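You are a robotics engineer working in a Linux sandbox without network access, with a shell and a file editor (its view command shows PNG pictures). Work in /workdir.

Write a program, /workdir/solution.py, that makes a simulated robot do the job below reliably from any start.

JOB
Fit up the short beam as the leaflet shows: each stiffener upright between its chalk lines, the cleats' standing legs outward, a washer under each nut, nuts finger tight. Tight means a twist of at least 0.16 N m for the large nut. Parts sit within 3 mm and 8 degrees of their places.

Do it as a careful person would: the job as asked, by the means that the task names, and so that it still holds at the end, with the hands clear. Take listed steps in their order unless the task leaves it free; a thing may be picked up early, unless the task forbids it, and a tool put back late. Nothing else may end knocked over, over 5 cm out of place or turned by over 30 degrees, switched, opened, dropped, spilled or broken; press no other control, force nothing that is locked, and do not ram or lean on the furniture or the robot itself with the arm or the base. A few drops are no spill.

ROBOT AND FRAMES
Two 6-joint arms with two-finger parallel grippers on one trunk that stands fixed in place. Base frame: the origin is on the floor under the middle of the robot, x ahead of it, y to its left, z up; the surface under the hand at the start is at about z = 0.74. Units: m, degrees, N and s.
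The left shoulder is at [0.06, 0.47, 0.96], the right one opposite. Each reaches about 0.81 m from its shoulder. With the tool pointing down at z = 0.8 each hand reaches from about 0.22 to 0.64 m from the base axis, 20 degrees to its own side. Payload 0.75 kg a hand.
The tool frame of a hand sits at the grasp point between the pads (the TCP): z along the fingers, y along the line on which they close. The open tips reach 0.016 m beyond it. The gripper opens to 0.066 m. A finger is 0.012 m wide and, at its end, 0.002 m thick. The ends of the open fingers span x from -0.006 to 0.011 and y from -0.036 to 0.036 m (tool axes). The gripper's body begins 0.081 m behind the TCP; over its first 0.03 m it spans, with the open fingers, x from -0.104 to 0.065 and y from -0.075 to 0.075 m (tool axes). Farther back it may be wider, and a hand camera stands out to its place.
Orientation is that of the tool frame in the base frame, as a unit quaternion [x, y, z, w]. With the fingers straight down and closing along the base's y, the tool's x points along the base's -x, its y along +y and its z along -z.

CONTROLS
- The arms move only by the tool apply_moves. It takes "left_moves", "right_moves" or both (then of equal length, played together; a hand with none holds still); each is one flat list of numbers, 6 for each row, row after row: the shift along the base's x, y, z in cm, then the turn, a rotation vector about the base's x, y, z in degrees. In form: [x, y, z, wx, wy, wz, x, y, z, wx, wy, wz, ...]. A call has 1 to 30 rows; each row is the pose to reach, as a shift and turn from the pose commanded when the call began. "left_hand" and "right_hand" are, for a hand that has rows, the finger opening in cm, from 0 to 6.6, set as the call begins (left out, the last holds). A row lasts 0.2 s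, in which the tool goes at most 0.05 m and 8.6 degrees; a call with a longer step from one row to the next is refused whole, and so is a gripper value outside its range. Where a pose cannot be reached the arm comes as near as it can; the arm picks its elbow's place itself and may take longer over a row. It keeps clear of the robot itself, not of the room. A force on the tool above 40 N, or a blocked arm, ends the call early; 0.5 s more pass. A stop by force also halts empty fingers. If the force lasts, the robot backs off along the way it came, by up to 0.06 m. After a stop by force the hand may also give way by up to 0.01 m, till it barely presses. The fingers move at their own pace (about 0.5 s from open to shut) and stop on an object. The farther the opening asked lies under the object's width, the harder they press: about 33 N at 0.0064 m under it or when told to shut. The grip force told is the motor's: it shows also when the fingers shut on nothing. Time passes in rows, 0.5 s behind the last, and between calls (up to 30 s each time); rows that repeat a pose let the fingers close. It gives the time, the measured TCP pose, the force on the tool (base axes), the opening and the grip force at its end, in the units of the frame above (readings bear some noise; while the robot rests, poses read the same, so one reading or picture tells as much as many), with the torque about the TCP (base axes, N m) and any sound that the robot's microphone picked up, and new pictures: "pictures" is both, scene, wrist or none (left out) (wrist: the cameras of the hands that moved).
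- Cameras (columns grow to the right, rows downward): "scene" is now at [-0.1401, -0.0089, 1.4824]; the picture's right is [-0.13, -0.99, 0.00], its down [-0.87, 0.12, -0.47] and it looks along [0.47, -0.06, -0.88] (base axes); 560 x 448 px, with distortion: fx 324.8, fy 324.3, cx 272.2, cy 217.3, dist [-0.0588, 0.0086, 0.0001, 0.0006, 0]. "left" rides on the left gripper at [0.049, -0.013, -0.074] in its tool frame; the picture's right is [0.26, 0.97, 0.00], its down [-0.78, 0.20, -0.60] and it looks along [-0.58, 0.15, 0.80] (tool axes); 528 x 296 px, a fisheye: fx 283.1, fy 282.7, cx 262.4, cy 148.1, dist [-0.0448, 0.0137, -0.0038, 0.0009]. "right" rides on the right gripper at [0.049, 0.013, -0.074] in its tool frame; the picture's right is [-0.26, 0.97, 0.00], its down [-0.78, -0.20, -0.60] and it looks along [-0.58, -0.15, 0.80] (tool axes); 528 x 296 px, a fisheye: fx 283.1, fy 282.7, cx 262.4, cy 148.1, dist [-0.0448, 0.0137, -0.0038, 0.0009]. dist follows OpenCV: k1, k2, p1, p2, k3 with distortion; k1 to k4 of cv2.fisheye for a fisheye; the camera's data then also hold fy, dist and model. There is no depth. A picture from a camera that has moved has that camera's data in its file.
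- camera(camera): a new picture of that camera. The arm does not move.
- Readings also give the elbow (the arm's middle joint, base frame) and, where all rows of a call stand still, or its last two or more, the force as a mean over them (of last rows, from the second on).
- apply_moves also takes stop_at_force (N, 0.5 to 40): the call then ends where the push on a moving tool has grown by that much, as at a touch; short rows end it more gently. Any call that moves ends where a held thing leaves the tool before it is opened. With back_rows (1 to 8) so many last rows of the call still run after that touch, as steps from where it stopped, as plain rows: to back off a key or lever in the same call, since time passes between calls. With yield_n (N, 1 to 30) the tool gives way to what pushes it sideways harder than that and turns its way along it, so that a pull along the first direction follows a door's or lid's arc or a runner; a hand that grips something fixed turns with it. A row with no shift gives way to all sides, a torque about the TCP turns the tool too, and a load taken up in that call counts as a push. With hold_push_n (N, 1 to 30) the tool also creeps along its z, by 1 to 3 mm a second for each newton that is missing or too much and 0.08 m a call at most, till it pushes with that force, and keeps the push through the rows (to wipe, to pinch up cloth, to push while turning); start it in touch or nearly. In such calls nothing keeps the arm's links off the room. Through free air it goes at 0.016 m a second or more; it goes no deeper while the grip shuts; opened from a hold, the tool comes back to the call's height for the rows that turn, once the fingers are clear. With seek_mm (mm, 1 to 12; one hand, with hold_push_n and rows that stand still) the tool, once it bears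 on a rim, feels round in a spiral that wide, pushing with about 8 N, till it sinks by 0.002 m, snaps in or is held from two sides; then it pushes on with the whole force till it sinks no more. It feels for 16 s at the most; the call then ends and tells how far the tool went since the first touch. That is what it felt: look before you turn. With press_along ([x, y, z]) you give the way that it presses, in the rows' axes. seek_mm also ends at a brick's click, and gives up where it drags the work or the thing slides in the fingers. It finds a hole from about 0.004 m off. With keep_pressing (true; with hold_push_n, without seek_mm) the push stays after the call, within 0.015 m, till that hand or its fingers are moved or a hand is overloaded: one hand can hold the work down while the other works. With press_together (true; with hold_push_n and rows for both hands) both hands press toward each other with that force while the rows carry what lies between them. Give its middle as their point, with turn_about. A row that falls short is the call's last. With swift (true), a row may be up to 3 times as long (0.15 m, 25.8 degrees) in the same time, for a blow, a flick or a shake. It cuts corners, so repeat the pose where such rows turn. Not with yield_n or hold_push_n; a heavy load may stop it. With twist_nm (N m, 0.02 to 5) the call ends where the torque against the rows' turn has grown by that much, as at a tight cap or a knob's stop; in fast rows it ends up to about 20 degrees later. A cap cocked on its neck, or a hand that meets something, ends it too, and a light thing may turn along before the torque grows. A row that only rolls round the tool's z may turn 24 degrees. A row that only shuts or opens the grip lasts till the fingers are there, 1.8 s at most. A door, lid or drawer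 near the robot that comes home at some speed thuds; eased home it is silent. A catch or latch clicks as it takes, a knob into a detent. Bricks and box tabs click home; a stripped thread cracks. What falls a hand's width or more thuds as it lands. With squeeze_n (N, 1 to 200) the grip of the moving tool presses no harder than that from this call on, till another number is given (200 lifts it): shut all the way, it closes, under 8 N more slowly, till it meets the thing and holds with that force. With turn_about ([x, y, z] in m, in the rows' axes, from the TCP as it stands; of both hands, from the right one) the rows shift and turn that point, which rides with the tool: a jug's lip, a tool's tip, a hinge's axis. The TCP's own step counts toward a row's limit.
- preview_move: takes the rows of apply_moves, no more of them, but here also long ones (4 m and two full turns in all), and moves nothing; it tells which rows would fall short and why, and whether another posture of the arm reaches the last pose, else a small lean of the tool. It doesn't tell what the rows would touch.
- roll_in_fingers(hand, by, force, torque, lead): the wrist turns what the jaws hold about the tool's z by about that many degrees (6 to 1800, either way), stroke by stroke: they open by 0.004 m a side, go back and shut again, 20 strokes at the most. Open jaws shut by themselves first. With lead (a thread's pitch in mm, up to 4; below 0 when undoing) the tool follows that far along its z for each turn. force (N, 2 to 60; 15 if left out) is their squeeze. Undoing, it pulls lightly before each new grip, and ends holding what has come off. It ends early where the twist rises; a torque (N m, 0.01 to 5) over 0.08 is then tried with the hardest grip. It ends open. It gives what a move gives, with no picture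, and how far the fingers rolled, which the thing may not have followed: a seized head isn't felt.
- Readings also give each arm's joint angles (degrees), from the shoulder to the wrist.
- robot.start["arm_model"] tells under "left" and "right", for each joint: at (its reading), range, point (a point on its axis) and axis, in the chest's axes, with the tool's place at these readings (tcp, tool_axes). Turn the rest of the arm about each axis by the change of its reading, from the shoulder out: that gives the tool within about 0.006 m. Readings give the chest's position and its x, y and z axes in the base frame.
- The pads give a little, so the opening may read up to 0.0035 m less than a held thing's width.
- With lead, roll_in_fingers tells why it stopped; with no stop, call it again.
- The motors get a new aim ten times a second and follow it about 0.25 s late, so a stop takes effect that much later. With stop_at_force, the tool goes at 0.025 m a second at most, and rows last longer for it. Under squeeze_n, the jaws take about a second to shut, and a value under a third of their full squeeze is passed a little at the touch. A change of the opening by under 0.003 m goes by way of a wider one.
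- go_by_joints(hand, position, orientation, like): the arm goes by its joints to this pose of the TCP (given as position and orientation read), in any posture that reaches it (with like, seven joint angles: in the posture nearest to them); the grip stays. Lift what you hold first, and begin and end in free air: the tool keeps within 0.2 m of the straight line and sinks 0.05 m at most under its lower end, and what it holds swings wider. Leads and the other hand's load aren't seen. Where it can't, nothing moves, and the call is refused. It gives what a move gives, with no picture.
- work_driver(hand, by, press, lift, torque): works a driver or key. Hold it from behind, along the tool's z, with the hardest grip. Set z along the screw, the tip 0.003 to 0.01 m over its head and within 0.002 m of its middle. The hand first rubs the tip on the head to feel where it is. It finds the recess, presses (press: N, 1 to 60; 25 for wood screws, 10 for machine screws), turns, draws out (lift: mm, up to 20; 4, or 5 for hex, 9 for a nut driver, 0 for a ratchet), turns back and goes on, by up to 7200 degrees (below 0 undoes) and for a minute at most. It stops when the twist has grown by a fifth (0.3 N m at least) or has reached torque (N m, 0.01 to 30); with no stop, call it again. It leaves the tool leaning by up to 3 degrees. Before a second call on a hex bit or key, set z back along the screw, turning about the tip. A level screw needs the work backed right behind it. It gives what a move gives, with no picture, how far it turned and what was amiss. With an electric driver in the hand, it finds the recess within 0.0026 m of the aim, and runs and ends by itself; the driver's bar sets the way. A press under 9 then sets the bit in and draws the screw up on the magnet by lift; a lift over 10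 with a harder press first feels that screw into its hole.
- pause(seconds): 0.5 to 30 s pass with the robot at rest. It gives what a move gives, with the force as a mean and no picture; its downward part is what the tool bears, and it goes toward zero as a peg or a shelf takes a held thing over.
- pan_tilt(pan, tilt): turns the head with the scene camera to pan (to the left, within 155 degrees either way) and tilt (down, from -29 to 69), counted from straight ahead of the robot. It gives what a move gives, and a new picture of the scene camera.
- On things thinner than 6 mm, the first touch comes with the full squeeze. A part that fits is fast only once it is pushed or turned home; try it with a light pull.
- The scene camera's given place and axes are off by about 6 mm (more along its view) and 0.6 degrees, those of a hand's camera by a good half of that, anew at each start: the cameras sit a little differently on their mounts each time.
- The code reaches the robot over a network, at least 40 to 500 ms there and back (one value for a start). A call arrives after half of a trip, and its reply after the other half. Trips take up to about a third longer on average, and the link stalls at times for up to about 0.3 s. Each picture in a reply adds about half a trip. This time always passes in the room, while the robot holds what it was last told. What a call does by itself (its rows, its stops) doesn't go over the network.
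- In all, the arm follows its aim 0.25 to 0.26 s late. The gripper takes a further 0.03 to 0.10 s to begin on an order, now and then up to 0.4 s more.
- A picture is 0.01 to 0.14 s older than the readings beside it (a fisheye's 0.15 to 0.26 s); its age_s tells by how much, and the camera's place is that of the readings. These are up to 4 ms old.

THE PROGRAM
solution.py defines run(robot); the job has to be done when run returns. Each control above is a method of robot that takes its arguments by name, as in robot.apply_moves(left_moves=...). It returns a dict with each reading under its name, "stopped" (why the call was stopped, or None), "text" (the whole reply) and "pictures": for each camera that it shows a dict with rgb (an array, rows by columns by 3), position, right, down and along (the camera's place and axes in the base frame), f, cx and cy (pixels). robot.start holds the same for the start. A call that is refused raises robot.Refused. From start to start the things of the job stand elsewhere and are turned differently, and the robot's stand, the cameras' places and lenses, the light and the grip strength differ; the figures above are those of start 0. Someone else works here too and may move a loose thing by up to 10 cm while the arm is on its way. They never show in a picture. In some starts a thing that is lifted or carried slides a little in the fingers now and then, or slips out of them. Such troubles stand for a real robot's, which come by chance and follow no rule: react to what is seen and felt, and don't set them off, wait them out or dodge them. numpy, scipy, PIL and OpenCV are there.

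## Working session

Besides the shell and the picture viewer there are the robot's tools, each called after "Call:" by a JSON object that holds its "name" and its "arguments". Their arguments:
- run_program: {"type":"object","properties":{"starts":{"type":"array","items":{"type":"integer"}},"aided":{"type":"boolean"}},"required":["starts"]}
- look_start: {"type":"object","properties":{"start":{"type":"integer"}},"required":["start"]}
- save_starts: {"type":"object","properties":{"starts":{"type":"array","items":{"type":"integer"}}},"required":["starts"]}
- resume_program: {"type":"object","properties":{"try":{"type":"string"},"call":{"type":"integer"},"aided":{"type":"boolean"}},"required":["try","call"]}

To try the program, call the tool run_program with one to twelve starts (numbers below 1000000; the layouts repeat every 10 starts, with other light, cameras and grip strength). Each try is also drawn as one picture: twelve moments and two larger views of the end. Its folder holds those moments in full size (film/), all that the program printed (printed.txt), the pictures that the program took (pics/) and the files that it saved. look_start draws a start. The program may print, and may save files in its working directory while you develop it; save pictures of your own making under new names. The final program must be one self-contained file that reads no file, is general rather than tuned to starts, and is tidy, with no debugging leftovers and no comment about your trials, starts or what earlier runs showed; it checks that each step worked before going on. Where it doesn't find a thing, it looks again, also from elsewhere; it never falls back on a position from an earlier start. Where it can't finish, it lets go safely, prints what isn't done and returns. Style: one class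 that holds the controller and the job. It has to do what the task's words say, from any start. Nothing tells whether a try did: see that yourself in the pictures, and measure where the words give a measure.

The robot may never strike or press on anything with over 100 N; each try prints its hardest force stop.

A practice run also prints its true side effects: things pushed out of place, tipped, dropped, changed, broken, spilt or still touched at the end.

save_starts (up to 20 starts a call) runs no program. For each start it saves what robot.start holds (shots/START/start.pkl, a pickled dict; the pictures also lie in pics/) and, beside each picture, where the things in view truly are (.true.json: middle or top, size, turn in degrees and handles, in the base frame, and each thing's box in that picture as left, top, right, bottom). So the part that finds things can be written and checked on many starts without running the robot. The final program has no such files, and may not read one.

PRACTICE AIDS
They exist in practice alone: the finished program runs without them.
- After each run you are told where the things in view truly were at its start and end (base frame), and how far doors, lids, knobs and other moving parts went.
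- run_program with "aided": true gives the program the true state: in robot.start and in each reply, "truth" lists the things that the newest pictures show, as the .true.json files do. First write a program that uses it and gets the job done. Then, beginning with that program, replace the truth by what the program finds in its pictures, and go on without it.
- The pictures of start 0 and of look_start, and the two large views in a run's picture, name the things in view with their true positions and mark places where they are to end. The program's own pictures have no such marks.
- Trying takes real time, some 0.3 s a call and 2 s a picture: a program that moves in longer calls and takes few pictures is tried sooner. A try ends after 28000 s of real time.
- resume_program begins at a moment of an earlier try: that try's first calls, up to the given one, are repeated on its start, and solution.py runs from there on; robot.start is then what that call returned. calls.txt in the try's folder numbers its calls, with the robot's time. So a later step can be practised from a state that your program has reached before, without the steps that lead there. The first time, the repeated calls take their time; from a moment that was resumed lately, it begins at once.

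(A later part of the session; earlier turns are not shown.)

```bash
cd /workdir; cat src/a_base.py src/b_shapes.py
```

```text
"""Fits up the short beam: stiffeners, cleats, washers and nuts, in the leaflet's order."""

from functools import lru_cache
from itertools import product
from types import SimpleNamespace

import cv2
import numpy as np
from scipy.optimize import linear_sum_assignment
from scipy.spatial import ConvexHull
from scipy.spatial.transform import Rotation

SIDE = {"left": 1, "right": -1}
UP = np.array([0.0, 0.0, 1.0])
DEG = np.pi / 180


# ---------------------------------------------------------------- poses (4 x 4 matrices)

def rot_x(a):
    c, s = np.cos(a), np.sin(a)
    return np.array([[1, 0, 0], [0, c, -s], [0, s, c]])


def rot_y(a):
    c, s = np.cos(a), np.sin(a)
    return np.array([[c, 0, s], [0, 1, 0], [-s, 0, c]])


def rot_z(a):
    c, s = np.cos(a), np.sin(a)
    return np.array([[c, -s, 0], [s, c, 0], [0, 0, 1]])


def frame(point=(0, 0, 0), axes=np.eye(3)):
    pose = np.eye(4)
    pose[:3, :3], pose[:3, 3] = axes, point
    return pose


def level(point, yaw=0.0):
    return frame(point, rot_z(yaw))


def pointing(point, heading=0.0, tilt=0.0, roll=0.0):
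    """A tool pose with the fingers down, their tips swung toward the heading by the tilt."""
    return frame(point, rot_z(heading) @ rot_x(roll) @ rot_y(np.pi - tilt))


def inverse(pose):
    return frame(-pose[:3, :3].T @ pose[:3, 3], pose[:3, :3].T)


def carry(pose, points):
    return np.asarray(points, float) @ pose[:3, :3].T + pose[:3, 3]


def shifted(pose, shift):
    return frame(pose[:3, 3] + shift, pose[:3, :3])


def turn_of(axes):
    return Rotation.from_matrix(axes).as_rotvec()


def twist(step):
    return frame(step[:3], Rotation.from_rotvec(step[3:]).as_matrix())


def untwist(pose):
    return np.r_[pose[:3, 3], turn_of(pose[:3, :3])]


def gap(start, end):
    """Shift and turn from one pose to another, in the axes in which both are given."""
    return np.r_[end[:3, 3] - start[:3, 3], turn_of(end[:3, :3] @ start[:3, :3].T)]


def moved(pose, step):
    return frame(pose[:3, 3] + step[:3], Rotation.from_rotvec(step[3:]).as_matrix() @ pose[:3, :3])


def between(start, end, stride, turn=6 * DEG):
    """Poses on the straight way from start (left out) to end."""
    step = gap(start, end)
    count = int(max(np.linalg.norm(step[:3]) / stride, np.linalg.norm(step[3:]) / turn)) + 1
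    return [moved(start, step * (i + 1) / count) for i in range(count)]


def adjoint(pose):
    axes = pose[:3, :3]
    return np.block([[axes, np.cross(pose[:3, 3], axes.T).T], [np.zeros((3, 3)), axes]])


def yaw_of(pose):
    return np.arctan2(pose[1, 0], pose[0, 0])


def heading_of(tool):
    return np.arctan2(-tool[0, 1], tool[1, 1])


def lean_of(pose):
    return np.arccos(np.clip(pose[2, 2], -1, 1))


def wrap(angle, period=2 * np.pi):
    return (angle + period / 2) % period - period / 2


def apart(a, b):
    """Level distance between two poses."""
    return np.linalg.norm(a[:2, 3] - b[:2, 3])


# ---------------------------------------------------------------- the arms

SHOULDER = {hand: np.array([0.06, 0.47 * side, 0.96]) for hand, side in SIDE.items()}
UPPER_ARM, FOREARM, WRIST_TO_TCP, REACH = np.array([0.05955, 0.0, 0.3]), 0.3, 0.1997, 0.602
TOOL_AXES = np.array([[0.0, 0, 1], [0, 1, 0], [-1, 0, 0]])
MOUNT = {"left": twist(np.array([0.04887, -0.01327, -0.0738, -0.54311, -0.4185, 1.26417])),
         "right": twist(np.array([0.04887, 0.01327, -0.0738, -0.44648, -0.58197, 1.7599]))}


def chain(hand, q):
    """The tool's pose at these joint angles, with a point on each joint's axis and the axes."""
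    waist = rot_z(q[0])
    upper = waist @ rot_y(q[1])
    fore = upper @ rot_y(q[2])
    pitch = fore @ rot_x(q[3]) @ rot_y(q[4])
    spin = pitch @ rot_x(q[5])
    shoulder = SHOULDER[hand]
    elbow = shoulder + upper @ UPPER_ARM
    wrist = elbow + fore[:, 0] * FOREARM
    tool = frame(wrist + spin[:, 0] * WRIST_TO_TCP, spin @ TOOL_AXES)
    points = np.array([shoulder, shoulder, elbow, wrist, wrist, wrist])
    axes = np.array([UP, waist[:, 1], waist[:, 1], fore[:, 0], pitch[:, 1], spin[:, 0]])
    return tool, points, axes


def forward(hand, q):
    return chain(hand, q)[0]


def jacobian(hand, q, about=None):
    tool, points, axes = chain(hand, q)
    return np.r_[np.cross(axes, (tool[:3, 3] if about is None else about) - points).T, axes.T]


def stretch(hand, tool):
    """Distance from the shoulder to the wrist."""
    return np.linalg.norm(tool[:3, 3] - tool[:3, 2] * WRIST_TO_TCP - SHOULDER[hand])


def solve_joints(hand, tool):
    """Joint angles for a tool pose, elbow up; beyond reach, those of the stretched arm."""
    wrist = tool[:3, 3] - tool[:3, 2] * WRIST_TO_TCP - SHOULDER[hand]
    upper = np.linalg.norm(UPPER_ARM)
    span = min(np.linalg.norm(wrist), upper + FOREARM - 0.002)
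    waist, rise = np.arctan2(wrist[1], wrist[0]), np.arctan2(wrist[2], np.hypot(*wrist[:2]))
    at_shoulder = np.arccos(np.clip((upper ** 2 + span ** 2 - FOREARM ** 2) / (2 * upper * span), -1, 1))
    at_wrist = np.arccos(np.clip((FOREARM ** 2 + span ** 2 - upper ** 2) / (2 * FOREARM * span), -1, 1))
    shoulder = np.arctan2(UPPER_ARM[2], UPPER_ARM[0]) - rise - at_shoulder
    rest = (rot_z(waist) @ rot_y(at_wrist - rise)).T @ tool[:3, :3] @ TOOL_AXES.T
    return np.array([waist, shoulder, at_wrist - rise - shoulder, np.arctan2(rest[1, 0], -rest[2, 0]),
                     np.arccos(np.clip(rest[0, 0], -1, 1)), np.arctan2(rest[0, 1], rest[0, 2])])


def read_pose(reply, hand):
    return frame(reply[hand + "_position"], Rotation.from_quat(reply[hand + "_orientation"]).as_matrix())


def read_joints(reply, hand):
    """The motors' angles, sharpened with the finer reading of the tool's position."""
    angles, side = np.radians(reply[hand + "_joint angles"]), SIDE[hand]
    q = np.array([-side * angles[0], angles[1], angles[3] - np.pi / 2, -side * angles[4], angles[5],
                  -side * angles[6]])
    trust = np.r_[[1 / 0.00007] * 3, [1 / 0.0012] * 3]
    rows = jacobian(hand, q) * trust[:, None]
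    miss = gap(forward(hand, q), read_pose(reply, hand)) * trust
    return q + np.linalg.solve(rows.T @ rows + np.eye(6) / 0.001 ** 2, rows.T @ miss)


def weights(hand, q, load):
    """The torques on the joints from the arm's own weight and from its load."""
    tool, points, axes = chain(hand, q)
    shoulder, elbow, wrist = points[1:4]
    masses = [(1, (shoulder + elbow) / 2, 0.8), (2, 0.55 * elbow + 0.45 * wrist, 0.35),
              (3, 0.1 * elbow + 0.9 * wrist, 0.4), (5, tool[:3, 3] - 0.125 * tool[:3, 2], 0.6)]
    own = sum(np.where(np.arange(6) <= last, (axes * np.cross(at - points, -9.81 * mass * UP)).sum(1), 0)
              for last, at, mass in masses)
    return own, (axes * np.cross(tool[:3, 3] - points, -9.81 * load * UP)).sum(1)


def shoulder_torque(hand, q, load):
    return sum(weights(hand, q, load))[1]


def rest_band(hand, q, load):
    """How far each joint rests from its aim after turning forward (row 0) or backward (row 1)."""
    own, held = weights(hand, q, load)
    sag = np.array([0, 0.23, 0.13, 0, 0, 0]) * own + np.array([0, 0.23, 0.25, 0.5, 0.5, 0]) * held
    friction = np.array([0.18, 0.65, 0.3, 0.2, 0.22, 0.24]) + np.array([0, 0.088, 0.07, 0, 0, 0]) * np.abs(own + held)
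    return np.array([sag - friction, sag + friction]) * DEG


def with_shoulder_at(hand, q, angle, point):
    """Joint angles that keep a point of the tool frame in place with the shoulder at another angle; the tool leans."""
    goal, free, trust = forward(hand, q) @ frame(point), np.arange(6) != 1, np.repeat([1, 0.01], 3)
    q = np.where(free, q, angle)
    for _ in range(6):
        now = forward(hand, q) @ frame(point)
        rows = jacobian(hand, q, now[:3, 3])[:, free] * trust[:, None]
        q[free] += np.clip(np.linalg.lstsq(rows, gap(now, goal) * trust, rcond=None)[0], -0.3, 0.3)
    return q


def to_polar(hand, tool):
    """A tool pose as the wrist's radius and bearing from the shoulder, height, heading from the bearing, tilt, roll."""
    x, y, _ = tool[:3, 3] - tool[:3, 2] * WRIST_TO_TCP - SHOULDER[hand]
    bearing, axes = np.arctan2(y, x), tool[:3, :3]
    return np.array([np.hypot(x, y), bearing, tool[2, 3], wrap(heading_of(tool) - bearing),
                     np.arctan2(-axes[2, 0], -axes[2, 2]), np.arcsin(axes[2, 1])])


def from_polar(hand, polar, reach=0.598):
    """The pose for these polar values, drawn in toward the shoulder where it is out of reach."""
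    radius, bearing, height, heading, tilt, roll = polar
    tool = pointing((0, 0, height), bearing + heading, tilt, roll)
    wrist = tool[:3, 3] - tool[:3, 2] * WRIST_TO_TCP - SHOULDER[hand]
    radius = min(radius, np.sqrt(reach ** 2 - wrist[2] ** 2))
    return shifted(tool, (radius * rot_z(bearing)[:, 0] - wrist) * (1, 1, 0))


# ---------------------------------------------------------------- shapes of the things
# An edge is a table of samples: place (3), step to the next sample (3), is-a-bright-line, weight.
# A solid is a convex body with its planes and corners. A post is a cylinder, whose outline depends on the view.

def line(a, b, step=0.003, bright=False, weight=1.0):
    a, b = np.array(a, float), np.array(b, float)
    count = max(2, round(np.linalg.norm(b - a) / step))
    places = a + np.outer((np.arange(count) + 0.5) / count, b - a)
    return np.c_[places, np.tile(np.r_[(b - a) / count, bright, weight], (count, 1))]


def path(corners, closed=False, **style):
    corners = list(corners) + [corners[0]] * closed
    return np.vstack([line(a, b, **style) for a, b in zip(corners, corners[1:])])


def ring(centre, radius, count=24, axes=(0, 1), weight=1.0):
    angle = (np.arange(count) + 0.5) * 2 * np.pi / count
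    u, v = np.eye(3)[list(axes)]
    out = np.outer(np.cos(angle), u) + np.outer(np.sin(angle), v)
    ahead = np.outer(-np.sin(angle), u) + np.outer(np.cos(angle), v)
    return np.c_[np.array(centre) + radius * out, ahead * radius * 2 * np.pi / count, np.tile([0, weight], (count, 1))]


def solid(planes, corners):
    return SimpleNamespace(planes=planes, corners=corners, low=corners.min(0), high=corners.max(0))


def hull(corners):
    body = ConvexHull(np.array(corners, float))
    distinct = np.unique(np.round(body.equations, 6), axis=0, return_index=True)[1]
    return solid(body.equations[distinct], body.points[body.vertices])


def box(low, high):
    return hull(list(product(*zip(low, high))))


def drum(x, y, radius, low, high):
    return hull([(x + radius * np.cos(a), y + radius * np.sin(a), z)
                 for a in np.arange(16) * np.pi / 8 for z in (low, high)])


def rectangle(half_x, half_y, z):
    return [(-half_x, -half_y, z), (half_x, -half_y, z), (half_x, half_y, z), (-half_x, half_y, z)]


def wire(body, step):
    """Points along the edges of a solid."""
    faces = ConvexHull(body.corners).simplices
    pairs = {tuple(sorted((face[i], face[i - 1]))) for face in faces for i in range(3)}
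    return np.vstack([body.corners] + [line(*body.corners[list(pair)], step)[:, :3] for pair in sorted(pairs)])


def shape(edges=(), solids=(), posts=(), step=None):
    """With a step, the shape also gets points to test against the solids of others."""
    return SimpleNamespace(edges=np.vstack([np.zeros((0, 8)), *edges]), solids=list(solids), posts=list(posts),
                           points=np.vstack([wire(body, step) for body in solids]) if step else None)


def placed(thing, pose):
    return [solid(body.planes @ inverse(pose), carry(pose, body.corners)) for body in thing.solids]


def depth_in(body, points):
    """How deep points lie in a solid; below zero outside."""
    return -(points @ body.planes[:, :3].T + body.planes[:, 3]).max(1)


def joined(thing, other, pose):
    """One shape of a thing and another that stands at this pose in its frame."""
    edges = np.c_[carry(pose, other.edges[:, :3]), other.edges[:, 3:6] @ pose[:3, :3].T, other.edges[:, 6:]]
    return shape([thing.edges, edges], thing.solids + placed(other, pose), thing.posts, step=0.007)


def clearance(thing, pose, solids, enough=0.012):
    points, back, least = carry(pose, thing.points), inverse(pose), enough
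    low, high = points.min(0) - enough, points.max(0) + enough
    for body in solids:
        if (body.low < high).all() and (body.high > low).all():
            corners = carry(back, body.corners)
            near = points[((points > body.low - enough) & (points < body.high + enough)).all(1)]
            least = min(least, -depth_in(body, near).max(initial=-enough),
                        *(-depth_in(own, corners).max() for own in thing.solids))
    return least


# The beam's frame lies under its middle, on the bearers, with y along it.
BENCH_Z, BEARER, FLANGE_TOP, WEB_TOP, STUD_TOP = 0.74, 0.012, 0.082, 0.0435, 0.0684
HALF_LENGTH, HALF_OUTER, HALF_INNER = 0.2, 0.08, 0.0726
STUD_X, STUD_Y, CHALK_Y = 0.028, 0.15, 0.045


def beam_shape():
    end, outer, inner, fillet = HALF_LENGTH, HALF_OUTER, HALF_INNER, 0.0053
    edges, posts = [], []
    solids = [box((-inner, -end, FLANGE_TOP - WEB_TOP), (inner, end, WEB_TOP))]
    for a in (-1, 1):
        solids += [box((a * inner, -end, 0), (a * outer, end, FLANGE_TOP)),
                   box((-0.1, a * 0.08, -BEARER), (0.1, a * 0.12, 0))]
        for x, z, weight in ((outer, FLANGE_TOP, 1), (inner, FLANGE_TOP, 1), (outer, 0, 0.5),
                             (inner, WEB_TOP + fillet, 0.5)):
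            edges.append(line((a * x, -end, z), (a * x, end, z), 0.004, weight=weight))
        edges.append(line((-0.066, a * end, WEB_TOP), (0.066, a * end, WEB_TOP)))
        for b in (-1, 1):
            chalk, x, y = a * CHALK_Y + b * 0.0075, a * STUD_X, b * STUD_Y
            edges += [line((a * outer, b * end, 0), (a * outer, b * end, FLANGE_TOP)),
                      line((a * inner, b * end, WEB_TOP + fillet), (a * inner, b * end, FLANGE_TOP)),
                      line((-0.06, chalk, WEB_TOP), (0.06, chalk, WEB_TOP), bright=True),
                      line((a * inner, chalk, FLANGE_TOP), (a * outer, chalk, FLANGE_TOP), bright=True),
                      path([(a * 0.083, b * 0.08, 0), (a * 0.1, b * 0.08, 0), (a * 0.1, b * 0.12, 0),
                            (a * 0.083, b * 0.12, 0)], weight=0.4),
                      ring((x, y, STUD_TOP), 0.00592, weight=2)]
            solids.append(drum(x, y, 0.008, WEB_TOP, STUD_TOP - 0.001))
            posts.append((np.array([x, y, WEB_TOP]), np.array([x, y, STUD_TOP - 0.002]), 0.008))
    return shape(edges, solids, posts)


# The frame of any other thing lies in the middle of its underside.
PLATE_HALF, PLATE_THICK, PLATE_TALL = 0.072, 0.008, 0.038
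CLEAT_BACK, CLEAT_HALF, CLEAT_TALL, CLEAT_THICK, CLEAT_HOLE_X = 0.0375, 0.055, 0.05, 0.006, -0.0125
WASHER_RADIUS, WASHER_THICK = 0.015, 0.004
NUT_FLATS, NUT_TALL, PITCH = 0.024, 0.013, 0.002
SLOT_Z, PEG_Z, PEGS_X = 0.003, 0.016, (np.arange(4) - 1.5) * 0.054


def plate_shape(snipe=0.008):
    a, b, top = PLATE_HALF, PLATE_THICK / 2, PLATE_TALL
    profile = [(-a, top), (-a, snipe), (snipe - a, 0), (a - snipe, 0), (a, snipe), (a, top)]
    edges = [path([(x, y, z) for x, z in profile], closed=True) for y in (-b, b)]
    edges += [line((x, -b, top), (x, b, top), 0.0015, weight=2) for x in (-a, a)]
    return shape(edges, [hull([(x, y, z) for x, z in profile for y in (-b, b)])], step=0.005)


def cleat_shape(bore=0.0089, hole_z=0.0314):
    """The standing leg is at the +x end."""
    back, half, tall, thick = CLEAT_BACK, CLEAT_HALF, CLEAT_TALL, CLEAT_THICK
    profile = [(-back, 0), (-back, thick), (back - thick, thick), (back - thick, tall), (back, tall), (back, 0)]
    edges = [path([(x, y, z) for x, z in profile], closed=True) for y in (-half, half)]
    edges += [line((x, -half, z), (x, half, z), weight=0.6 if z == 0 else 1) for x, z in profile]
    for y in (-STUD_X, STUD_X):
        edges.append(ring((CLEAT_HOLE_X, y, thick), bore, weight=2))
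        edges += [ring((x, y, hole_z), bore, axes=(1, 2), weight=0.6) for x in (back - thick, back)]
    legs = [box((-back, -half, 0), (back, half, thick)), box((back - thick, -half, 0), (back, half, tall))]
    return shape(edges, legs, step=0.005)


def washer_shape(bore=0.0086):
    top = WASHER_THICK
    return shape([ring((0, 0, top), WASHER_RADIUS, 40), ring((0, 0, top), bore, 28),
                  ring((0, 0, 0), WASHER_RADIUS, 40, weight=0.7)], [drum(0, 0, WASHER_RADIUS, 0, top)], step=0.02)


def nut_shape(bore=0.008):
    """A flat faces along x."""
    corners = [(NUT_FLATS / np.sqrt(3) * np.cos(a), NUT_FLATS / np.sqrt(3) * np.sin(a))
               for a in (np.arange(6) + 0.5) * np.pi / 3]
    edges = [path([(x, y, z) for x, y in corners], closed=True, step=0.002) for z in (0, NUT_TALL)]
    edges += [line((x, y, 0), (x, y, NUT_TALL), 0.002) for x, y in corners]
    edges += [ring((0, 0, z), bore, weight=0.6) for z in (0, NUT_TALL)]
    return shape(edges, [hull([(x, y, z) for x, y in corners for z in (0, NUT_TALL)])], step=0.007)


def lugs(start, end, half):
    return [path([(a * start, -half, 0.0013), (a * end, -half, 0.0013), (a * end, half, 0.0013),
                  (a * start, half, 0.0013)]) for a in (-1, 1)]


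def holder_shape(long=0.0807, half=0.0152, top=0.012):
    edges = [path(rectangle(long, half, top), closed=True), *lugs(long, 0.0947, half)]
    edges += [line((-long, y, 0), (long, y, 0), weight=0.5) for y in (-half, half)]
    return shape(edges, [box((-long, -half, 0), (long, half, top)), box((-0.095, -half, 0), (0.095, half, 0.002))])


def rack_shape(long=0.1, half=0.0165, top=0.004):
    edges = [path(rectangle(long, half, top), closed=True), *lugs(long, 0.1145, half)]
    edges += [ring((x, 0, PEG_Z + WASHER_THICK), 0.008, 12) for x in PEGS_X]
    posts = [drum(x, 0, 0.0115, top, PEG_Z) for x in PEGS_X]
    return shape(edges, [box((-0.115, -half, 0), (0.115, half, top))] + posts)


def leaflet_shape(half=0.2125, foot=-0.0893, head=0.06, top=0.266):
    """The sheet leans back toward +x."""
    sheet = [(foot, -half, 0), (head, -half, top), (head, half, top), (foot, half, 0)]
    return shape([path(sheet, closed=True, step=0.006)], [hull(sheet + [(0.1, -0.1, 0), (0.1, 0.1, 0)])])


SHAPES = {"beam": beam_shape(), "holder": holder_shape(), "rack": rack_shape(), "leaflet": leaflet_shape(),
          "stiffener": plate_shape(), "cleat": cleat_shape(), "washer": washer_shape(), "nut": nut_shape()}
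SHAPES["full holder"] = joined(SHAPES["holder"], SHAPES["stiffener"], level((0, 0, SLOT_Z)))
PERIOD = {"beam": 180, "full holder": 180, "rack": 180, "leaflet": 360, "stiffener": 180, "cleat": 360, "washer": 10,
          "nut": 60}
TONE = {"nut": (0, 0.62), "full holder": (1.2, np.inf), "rack": (1.2, np.inf)}
CHANNEL = shape(solids=[box((-0.085, -0.21, WEB_TOP), (0.085, 0.21, 0.3))])
PLATFORM = box((-0.3, -0.7, 0.7), (0.184, 0.7, 0.862))
BENCH_TOP = box((0, -1, 0.6), (1, 1, BENCH_Z - 0.005))

# How a part can come to rest: upright first. A cleat may also lie on its back, or stand like a tent.
RESTS = {"stiffener": [rot_x(angle * DEG) for angle in (0, 90, -90)], "washer": [np.eye(3)],
         "cleat": [rot_y(angle * DEG) for angle in (0, 90, 212.5)], "nut": [rot_y(angle * DEG) for angle in (0, 90)]}


def rest_of(kind, pose):
    """The number of the rest to which a pose is nearest."""
    return int(np.argmax([rest[2] @ pose[2, :3] for rest in RESTS[kind]]))


@lru_cache
def filling(kind):
    """Points all through a part."""
    points = []
    for body in SHAPES[kind].solids:
        spans = (np.linspace(low, high, max(2, int((high - low) / 0.007) + 1)) for low, high in zip(body.low, body.high))
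        grid = np.array(list(product(*spans)))
        points += [body.corners, grid[depth_in(body, grid) > -0.0001]]
    return np.vstack(points)


def part_kind(width, opening, mass, tips, lead, seats=(), release=0.0, entry=0.0, probe=0.0, hover=0.05):
    """The fingertips reach down to tips, and lead ahead of the middle when tilted. Seats are in the beam's frame.
    Coming down, the part first meets the beam at entry over its seat, and is surely in after a further probe."""
    return SimpleNamespace(**locals())


STUDS = [(a * STUD_X, b * STUD_Y) for b in (1, -1) for a in (1, -1)]
WASHER_Z, NUT_Z = WEB_TOP + CLEAT_THICK, WEB_TOP + CLEAT_THICK + WASHER_THICK
STEPS = "stiffener", "cleat", "washer", "nut"
KINDS = {
    "stiffener": part_kind(width=PLATE_THICK, opening=0.026, mass=0.34, tips=0.014, lead=0.01, release=0.02,
                           seats=[level((0, a * CHALK_Y, WEB_TOP)) for a in (1, -1)],
                           entry=FLANGE_TOP - WEB_TOP, probe=0.013, hover=0.05),
    "cleat": part_kind(width=CLEAT_THICK, opening=0.026, mass=0.6, tips=0.02, lead=0.012, release=0.02,
                       seats=[level((0, a * (STUD_Y - CLEAT_HOLE_X), WEB_TOP), a * np.pi / 2) for a in (1, -1)],
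                       entry=STUD_TOP - WEB_TOP, probe=0.01, hover=0.048),
    "washer": part_kind(width=2 * WASHER_RADIUS, opening=0.04, mass=0.0, tips=-0.004, lead=0.008, release=0.034,
                        seats=[level((x, y, WASHER_Z)) for x, y in STUDS],
                        entry=STUD_TOP - WASHER_Z, probe=0.009, hover=0.035),
    "nut": part_kind(width=NUT_FLATS, opening=0.036, mass=0.0, tips=0.0035, lead=0.007, release=0.032,
                     seats=[level((x, y, NUT_Z)) for x, y in STUDS], entry=STUD_TOP - NUT_Z, probe=0.003, hover=0.032)}


def grip_pose(kind, tilt, tips, along=0.0, turn=0):
    """The tool's pose in the frame of a part that it holds."""
    lean, heading = np.sin(tilt * DEG), (turn + 90 * (kind in ("cleat", "nut"))) * DEG
    height = tips + max(0.011 * lean, -0.006 * lean)
    middle = np.array([CLEAT_BACK - CLEAT_THICK / 2 if kind == "cleat" else 0, 0, height])
    middle += along * rot_z(heading - wrap(turn * DEG, np.pi) * (kind == "cleat"))[:, 0]
    tool = pointing(middle, heading, tilt * DEG)
    return shifted(tool, rot_z(heading)[:, 0] * KINDS[kind].lead * lean - TIP * tool[:3, 2])


def grips_for(kind, on_floor=False, dragging=False):
    """The grips worth trying on a kind of part. One that only drags it may be off centre and askew."""
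    facts, tilts = KINDS[kind], (0, 10, -10, 20, -20, 25, 30, 33, 36, 40, 43, 46, 50)
    offsets, turns = {"stiffener": ((0, -0.01, -0.02), (0,)), "cleat": ((0, -0.008), (0, 180))}.get(kind, ((0,), (0,)))
    shallow = kind == "washer" and on_floor
    if shallow:
        offsets = (0.003,)
    elif dragging:
        tilts = (0, -15, 15, 25, 35, 45)
        offsets, turns = {"stiffener": ((0, -0.03, 0.03), (0,)), "nut": ((0, -0.003, -0.005), (0,)),
                          "cleat": ((0, -0.025, 0.025, -0.042, 0.042), (0, 180, 25, -25, 155, 205))}[kind]
    grips = []
    for hand, tilt, along, turn in product(SIDE, tilts, offsets, turns):
        tips = 0.0005 if shallow else facts.tips + 0.006 * (kind == "stiffener" and tilt > 42)
        off_centre = (along / 0.0055) ** 2 if kind == "nut" else abs(along) * (15 if dragging else 60)
        cost = (tilt / 40) ** 2 * (1 + 2 * shallow) + off_centre + (turn % 180 > 0)
        grips.append(SimpleNamespace(hand=hand, cost=cost, pose=grip_pose(kind, tilt, tips, along, turn),
                                     width=facts.width, opening=facts.opening + 0.012 * (turn % 180 > 0)))
    return grips


def rescue_grips(kind, rest):
    """Grips on a part that has fallen over, and the attitudes from which it then tips to a better rest.
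    A stiffener is taken by its long edges, a cleat on its back by its toe, and one like a tent by its holes."""
    if kind == "stiffener":
        tips, axes, width, opening = (-0.012, 0.001 - PLATE_THICK / 2, PLATE_TALL / 2), rot_x(-np.pi / 2), 0.038, 0.052
        tilts, leans = (0, 12, -12, 25, 35), ()
    elif kind == "nut":
        tips, axes, width, opening = (0.008, 0, NUT_TALL / 2), rot_y(-np.pi / 2), NUT_FLATS, 0.038
        tilts, leans = (0, 20, -20), (35, 145, 45, 135)
    elif rest == 1:
        tips, axes, width, opening = (-0.006, 0, CLEAT_THICK / 2), rot_y(-np.pi / 2) @ rot_z(np.pi / 2), 0.006, 0.03
        tilts, leans = (0, 20, -20, 35, 45), (35, 44, 52)
    else:
        tips, axes, width, opening = (CLEAT_HOLE_X, 0, 0.007), rot_y(np.pi), 0.038, 0.051
        tilts, leans = (0, 10, -10), (124, 131, 138)
    grips = []
    for hand, tilt, turn in product(SIDE, tilts, (0, np.pi)):
        pose = frame(tips, axes) @ pointing(0.005 * abs(np.sin(tilt * DEG)) * UP, turn, tilt * DEG)
        grips.append(SimpleNamespace(hand=hand, cost=(tilt / 30) ** 2, width=width, opening=opening,
                                     pose=pose @ frame((-0.0045, 0, -TIP))))
    return grips, [rot_y(lean * DEG) for lean in leans]


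def on_nut(way, point, turn):
    """The tool's pose on a nut at a point. Beyond the way's plain turns it rolls about its own z instead."""
    grip, plain = way.grip.pose, np.clip(turn, *way.turns)
    middle = frame(carry(inverse(grip), NUT_TALL / 2 * UP))
    return level(point, plain) @ grip @ middle @ level((0, 0, 0), (turn - plain) / grip[2, 2]) @ inverse(middle)


def screwed(pose, turn):
    """A nut's pose after a clockwise turn on its stud."""
    return level(pose[:3, 3] - PITCH * turn / (2 * np.pi) * UP, yaw_of(pose) - turn)


# The hand in the tool frame; a finger's y counts outward from the jaw's face.
TIP = 0.016


def on_finger(points, side, opening):
    return np.array([(x, side * (opening / 2 + y), z) for x, y, z in points])


@lru_cache(maxsize=64)
def finger_shape(opening):
    """The fingers as the hand's camera sees them."""
    far_edge = [(-0.0009, 0.0001, 0.014), (-0.0103, 0.0027, -0.012), (-0.0204, 0.0055, -0.04)]
    back_edge = [(0.01, 0.003, 0.014), (0.0125, 0.0087, 0.001), (0.0151, 0.0144, -0.012), (0.0184, 0.021, -0.028)]
    tip_edge = [(0.0104, 0, 0.0162), (-0.0001, -0.0001, 0.016)]
    window_edge = [(0.0037, 0.00185, -0.0026), (0.0115, 0.0061, -0.0435)]
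    blade = tip_edge + far_edge + back_edge + [(0.0104, 0.002, TIP), (0, 0.002, TIP), (-0.0103, 0.0144, -0.012),
                                               (0.021, 0.0257, -0.04), (0.0204, 0.0055, -0.038),
                                               (-0.0204, 0.0257, -0.04)]
    heel = [(x, y, z) for x, z in ((0.021, -0.039), (0.031, -0.048), (0.033, -0.056), (0.028, -0.068),
                                   (-0.029, -0.068), (-0.0204, -0.039)) for y in (0.0055, 0.031)]
    edges, bodies = [], []
    for side in (-1, 1):
        edges += [path(on_finger(tip_edge, side, opening), step=0.0013, weight=2)]
        edges += [path(on_finger(points, side, opening), step=0.002) for points in (far_edge, back_edge, window_edge)]
        bodies += [wire(hull(on_finger(points, side, opening)), 0.005) for points in (blade, heel)]
    return shape(edges), bodies


@lru_cache(maxsize=64)
def hand_shape(hand, opening):
    """The room that the hand takes: fingers, rail, camera, housing and wrist."""
    outline = ((-0.006, TIP, 0, 0.002), (0.011, TIP, 0, 0.002), (-0.022, -0.04, 0.004, 0.026),
               (0.032, -0.049, 0.005, 0.028), (-0.025, -0.08, 0.005, 0.03), (0.028, -0.08, 0.005, 0.03))
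    finger = [(x, y, z) for x, z, *sides in outline for y in sides]
    camera = [(x, MOUNT[hand][1, 3] * 1.15 + y, z) for y in (-0.01, 0.01)
              for x, z in ((0.02, -0.085), (0.053, -0.071), (0.066, -0.082), (0.06, -0.097), (0.02, -0.105))]
    solids = [hull(on_finger(finger, side, opening)) for side in (-1, 1)]
    solids += [hull(camera), box((-0.024, -0.075, -0.11), (0.024, 0.075, -0.078)),
               box((-0.104, -0.035, -0.135), (-0.02, 0.035, -0.095)), box((-0.035, -0.035, -0.23), (0.035, 0.035, -0.1))]
    return shape(solids=solids, step=0.007)
```

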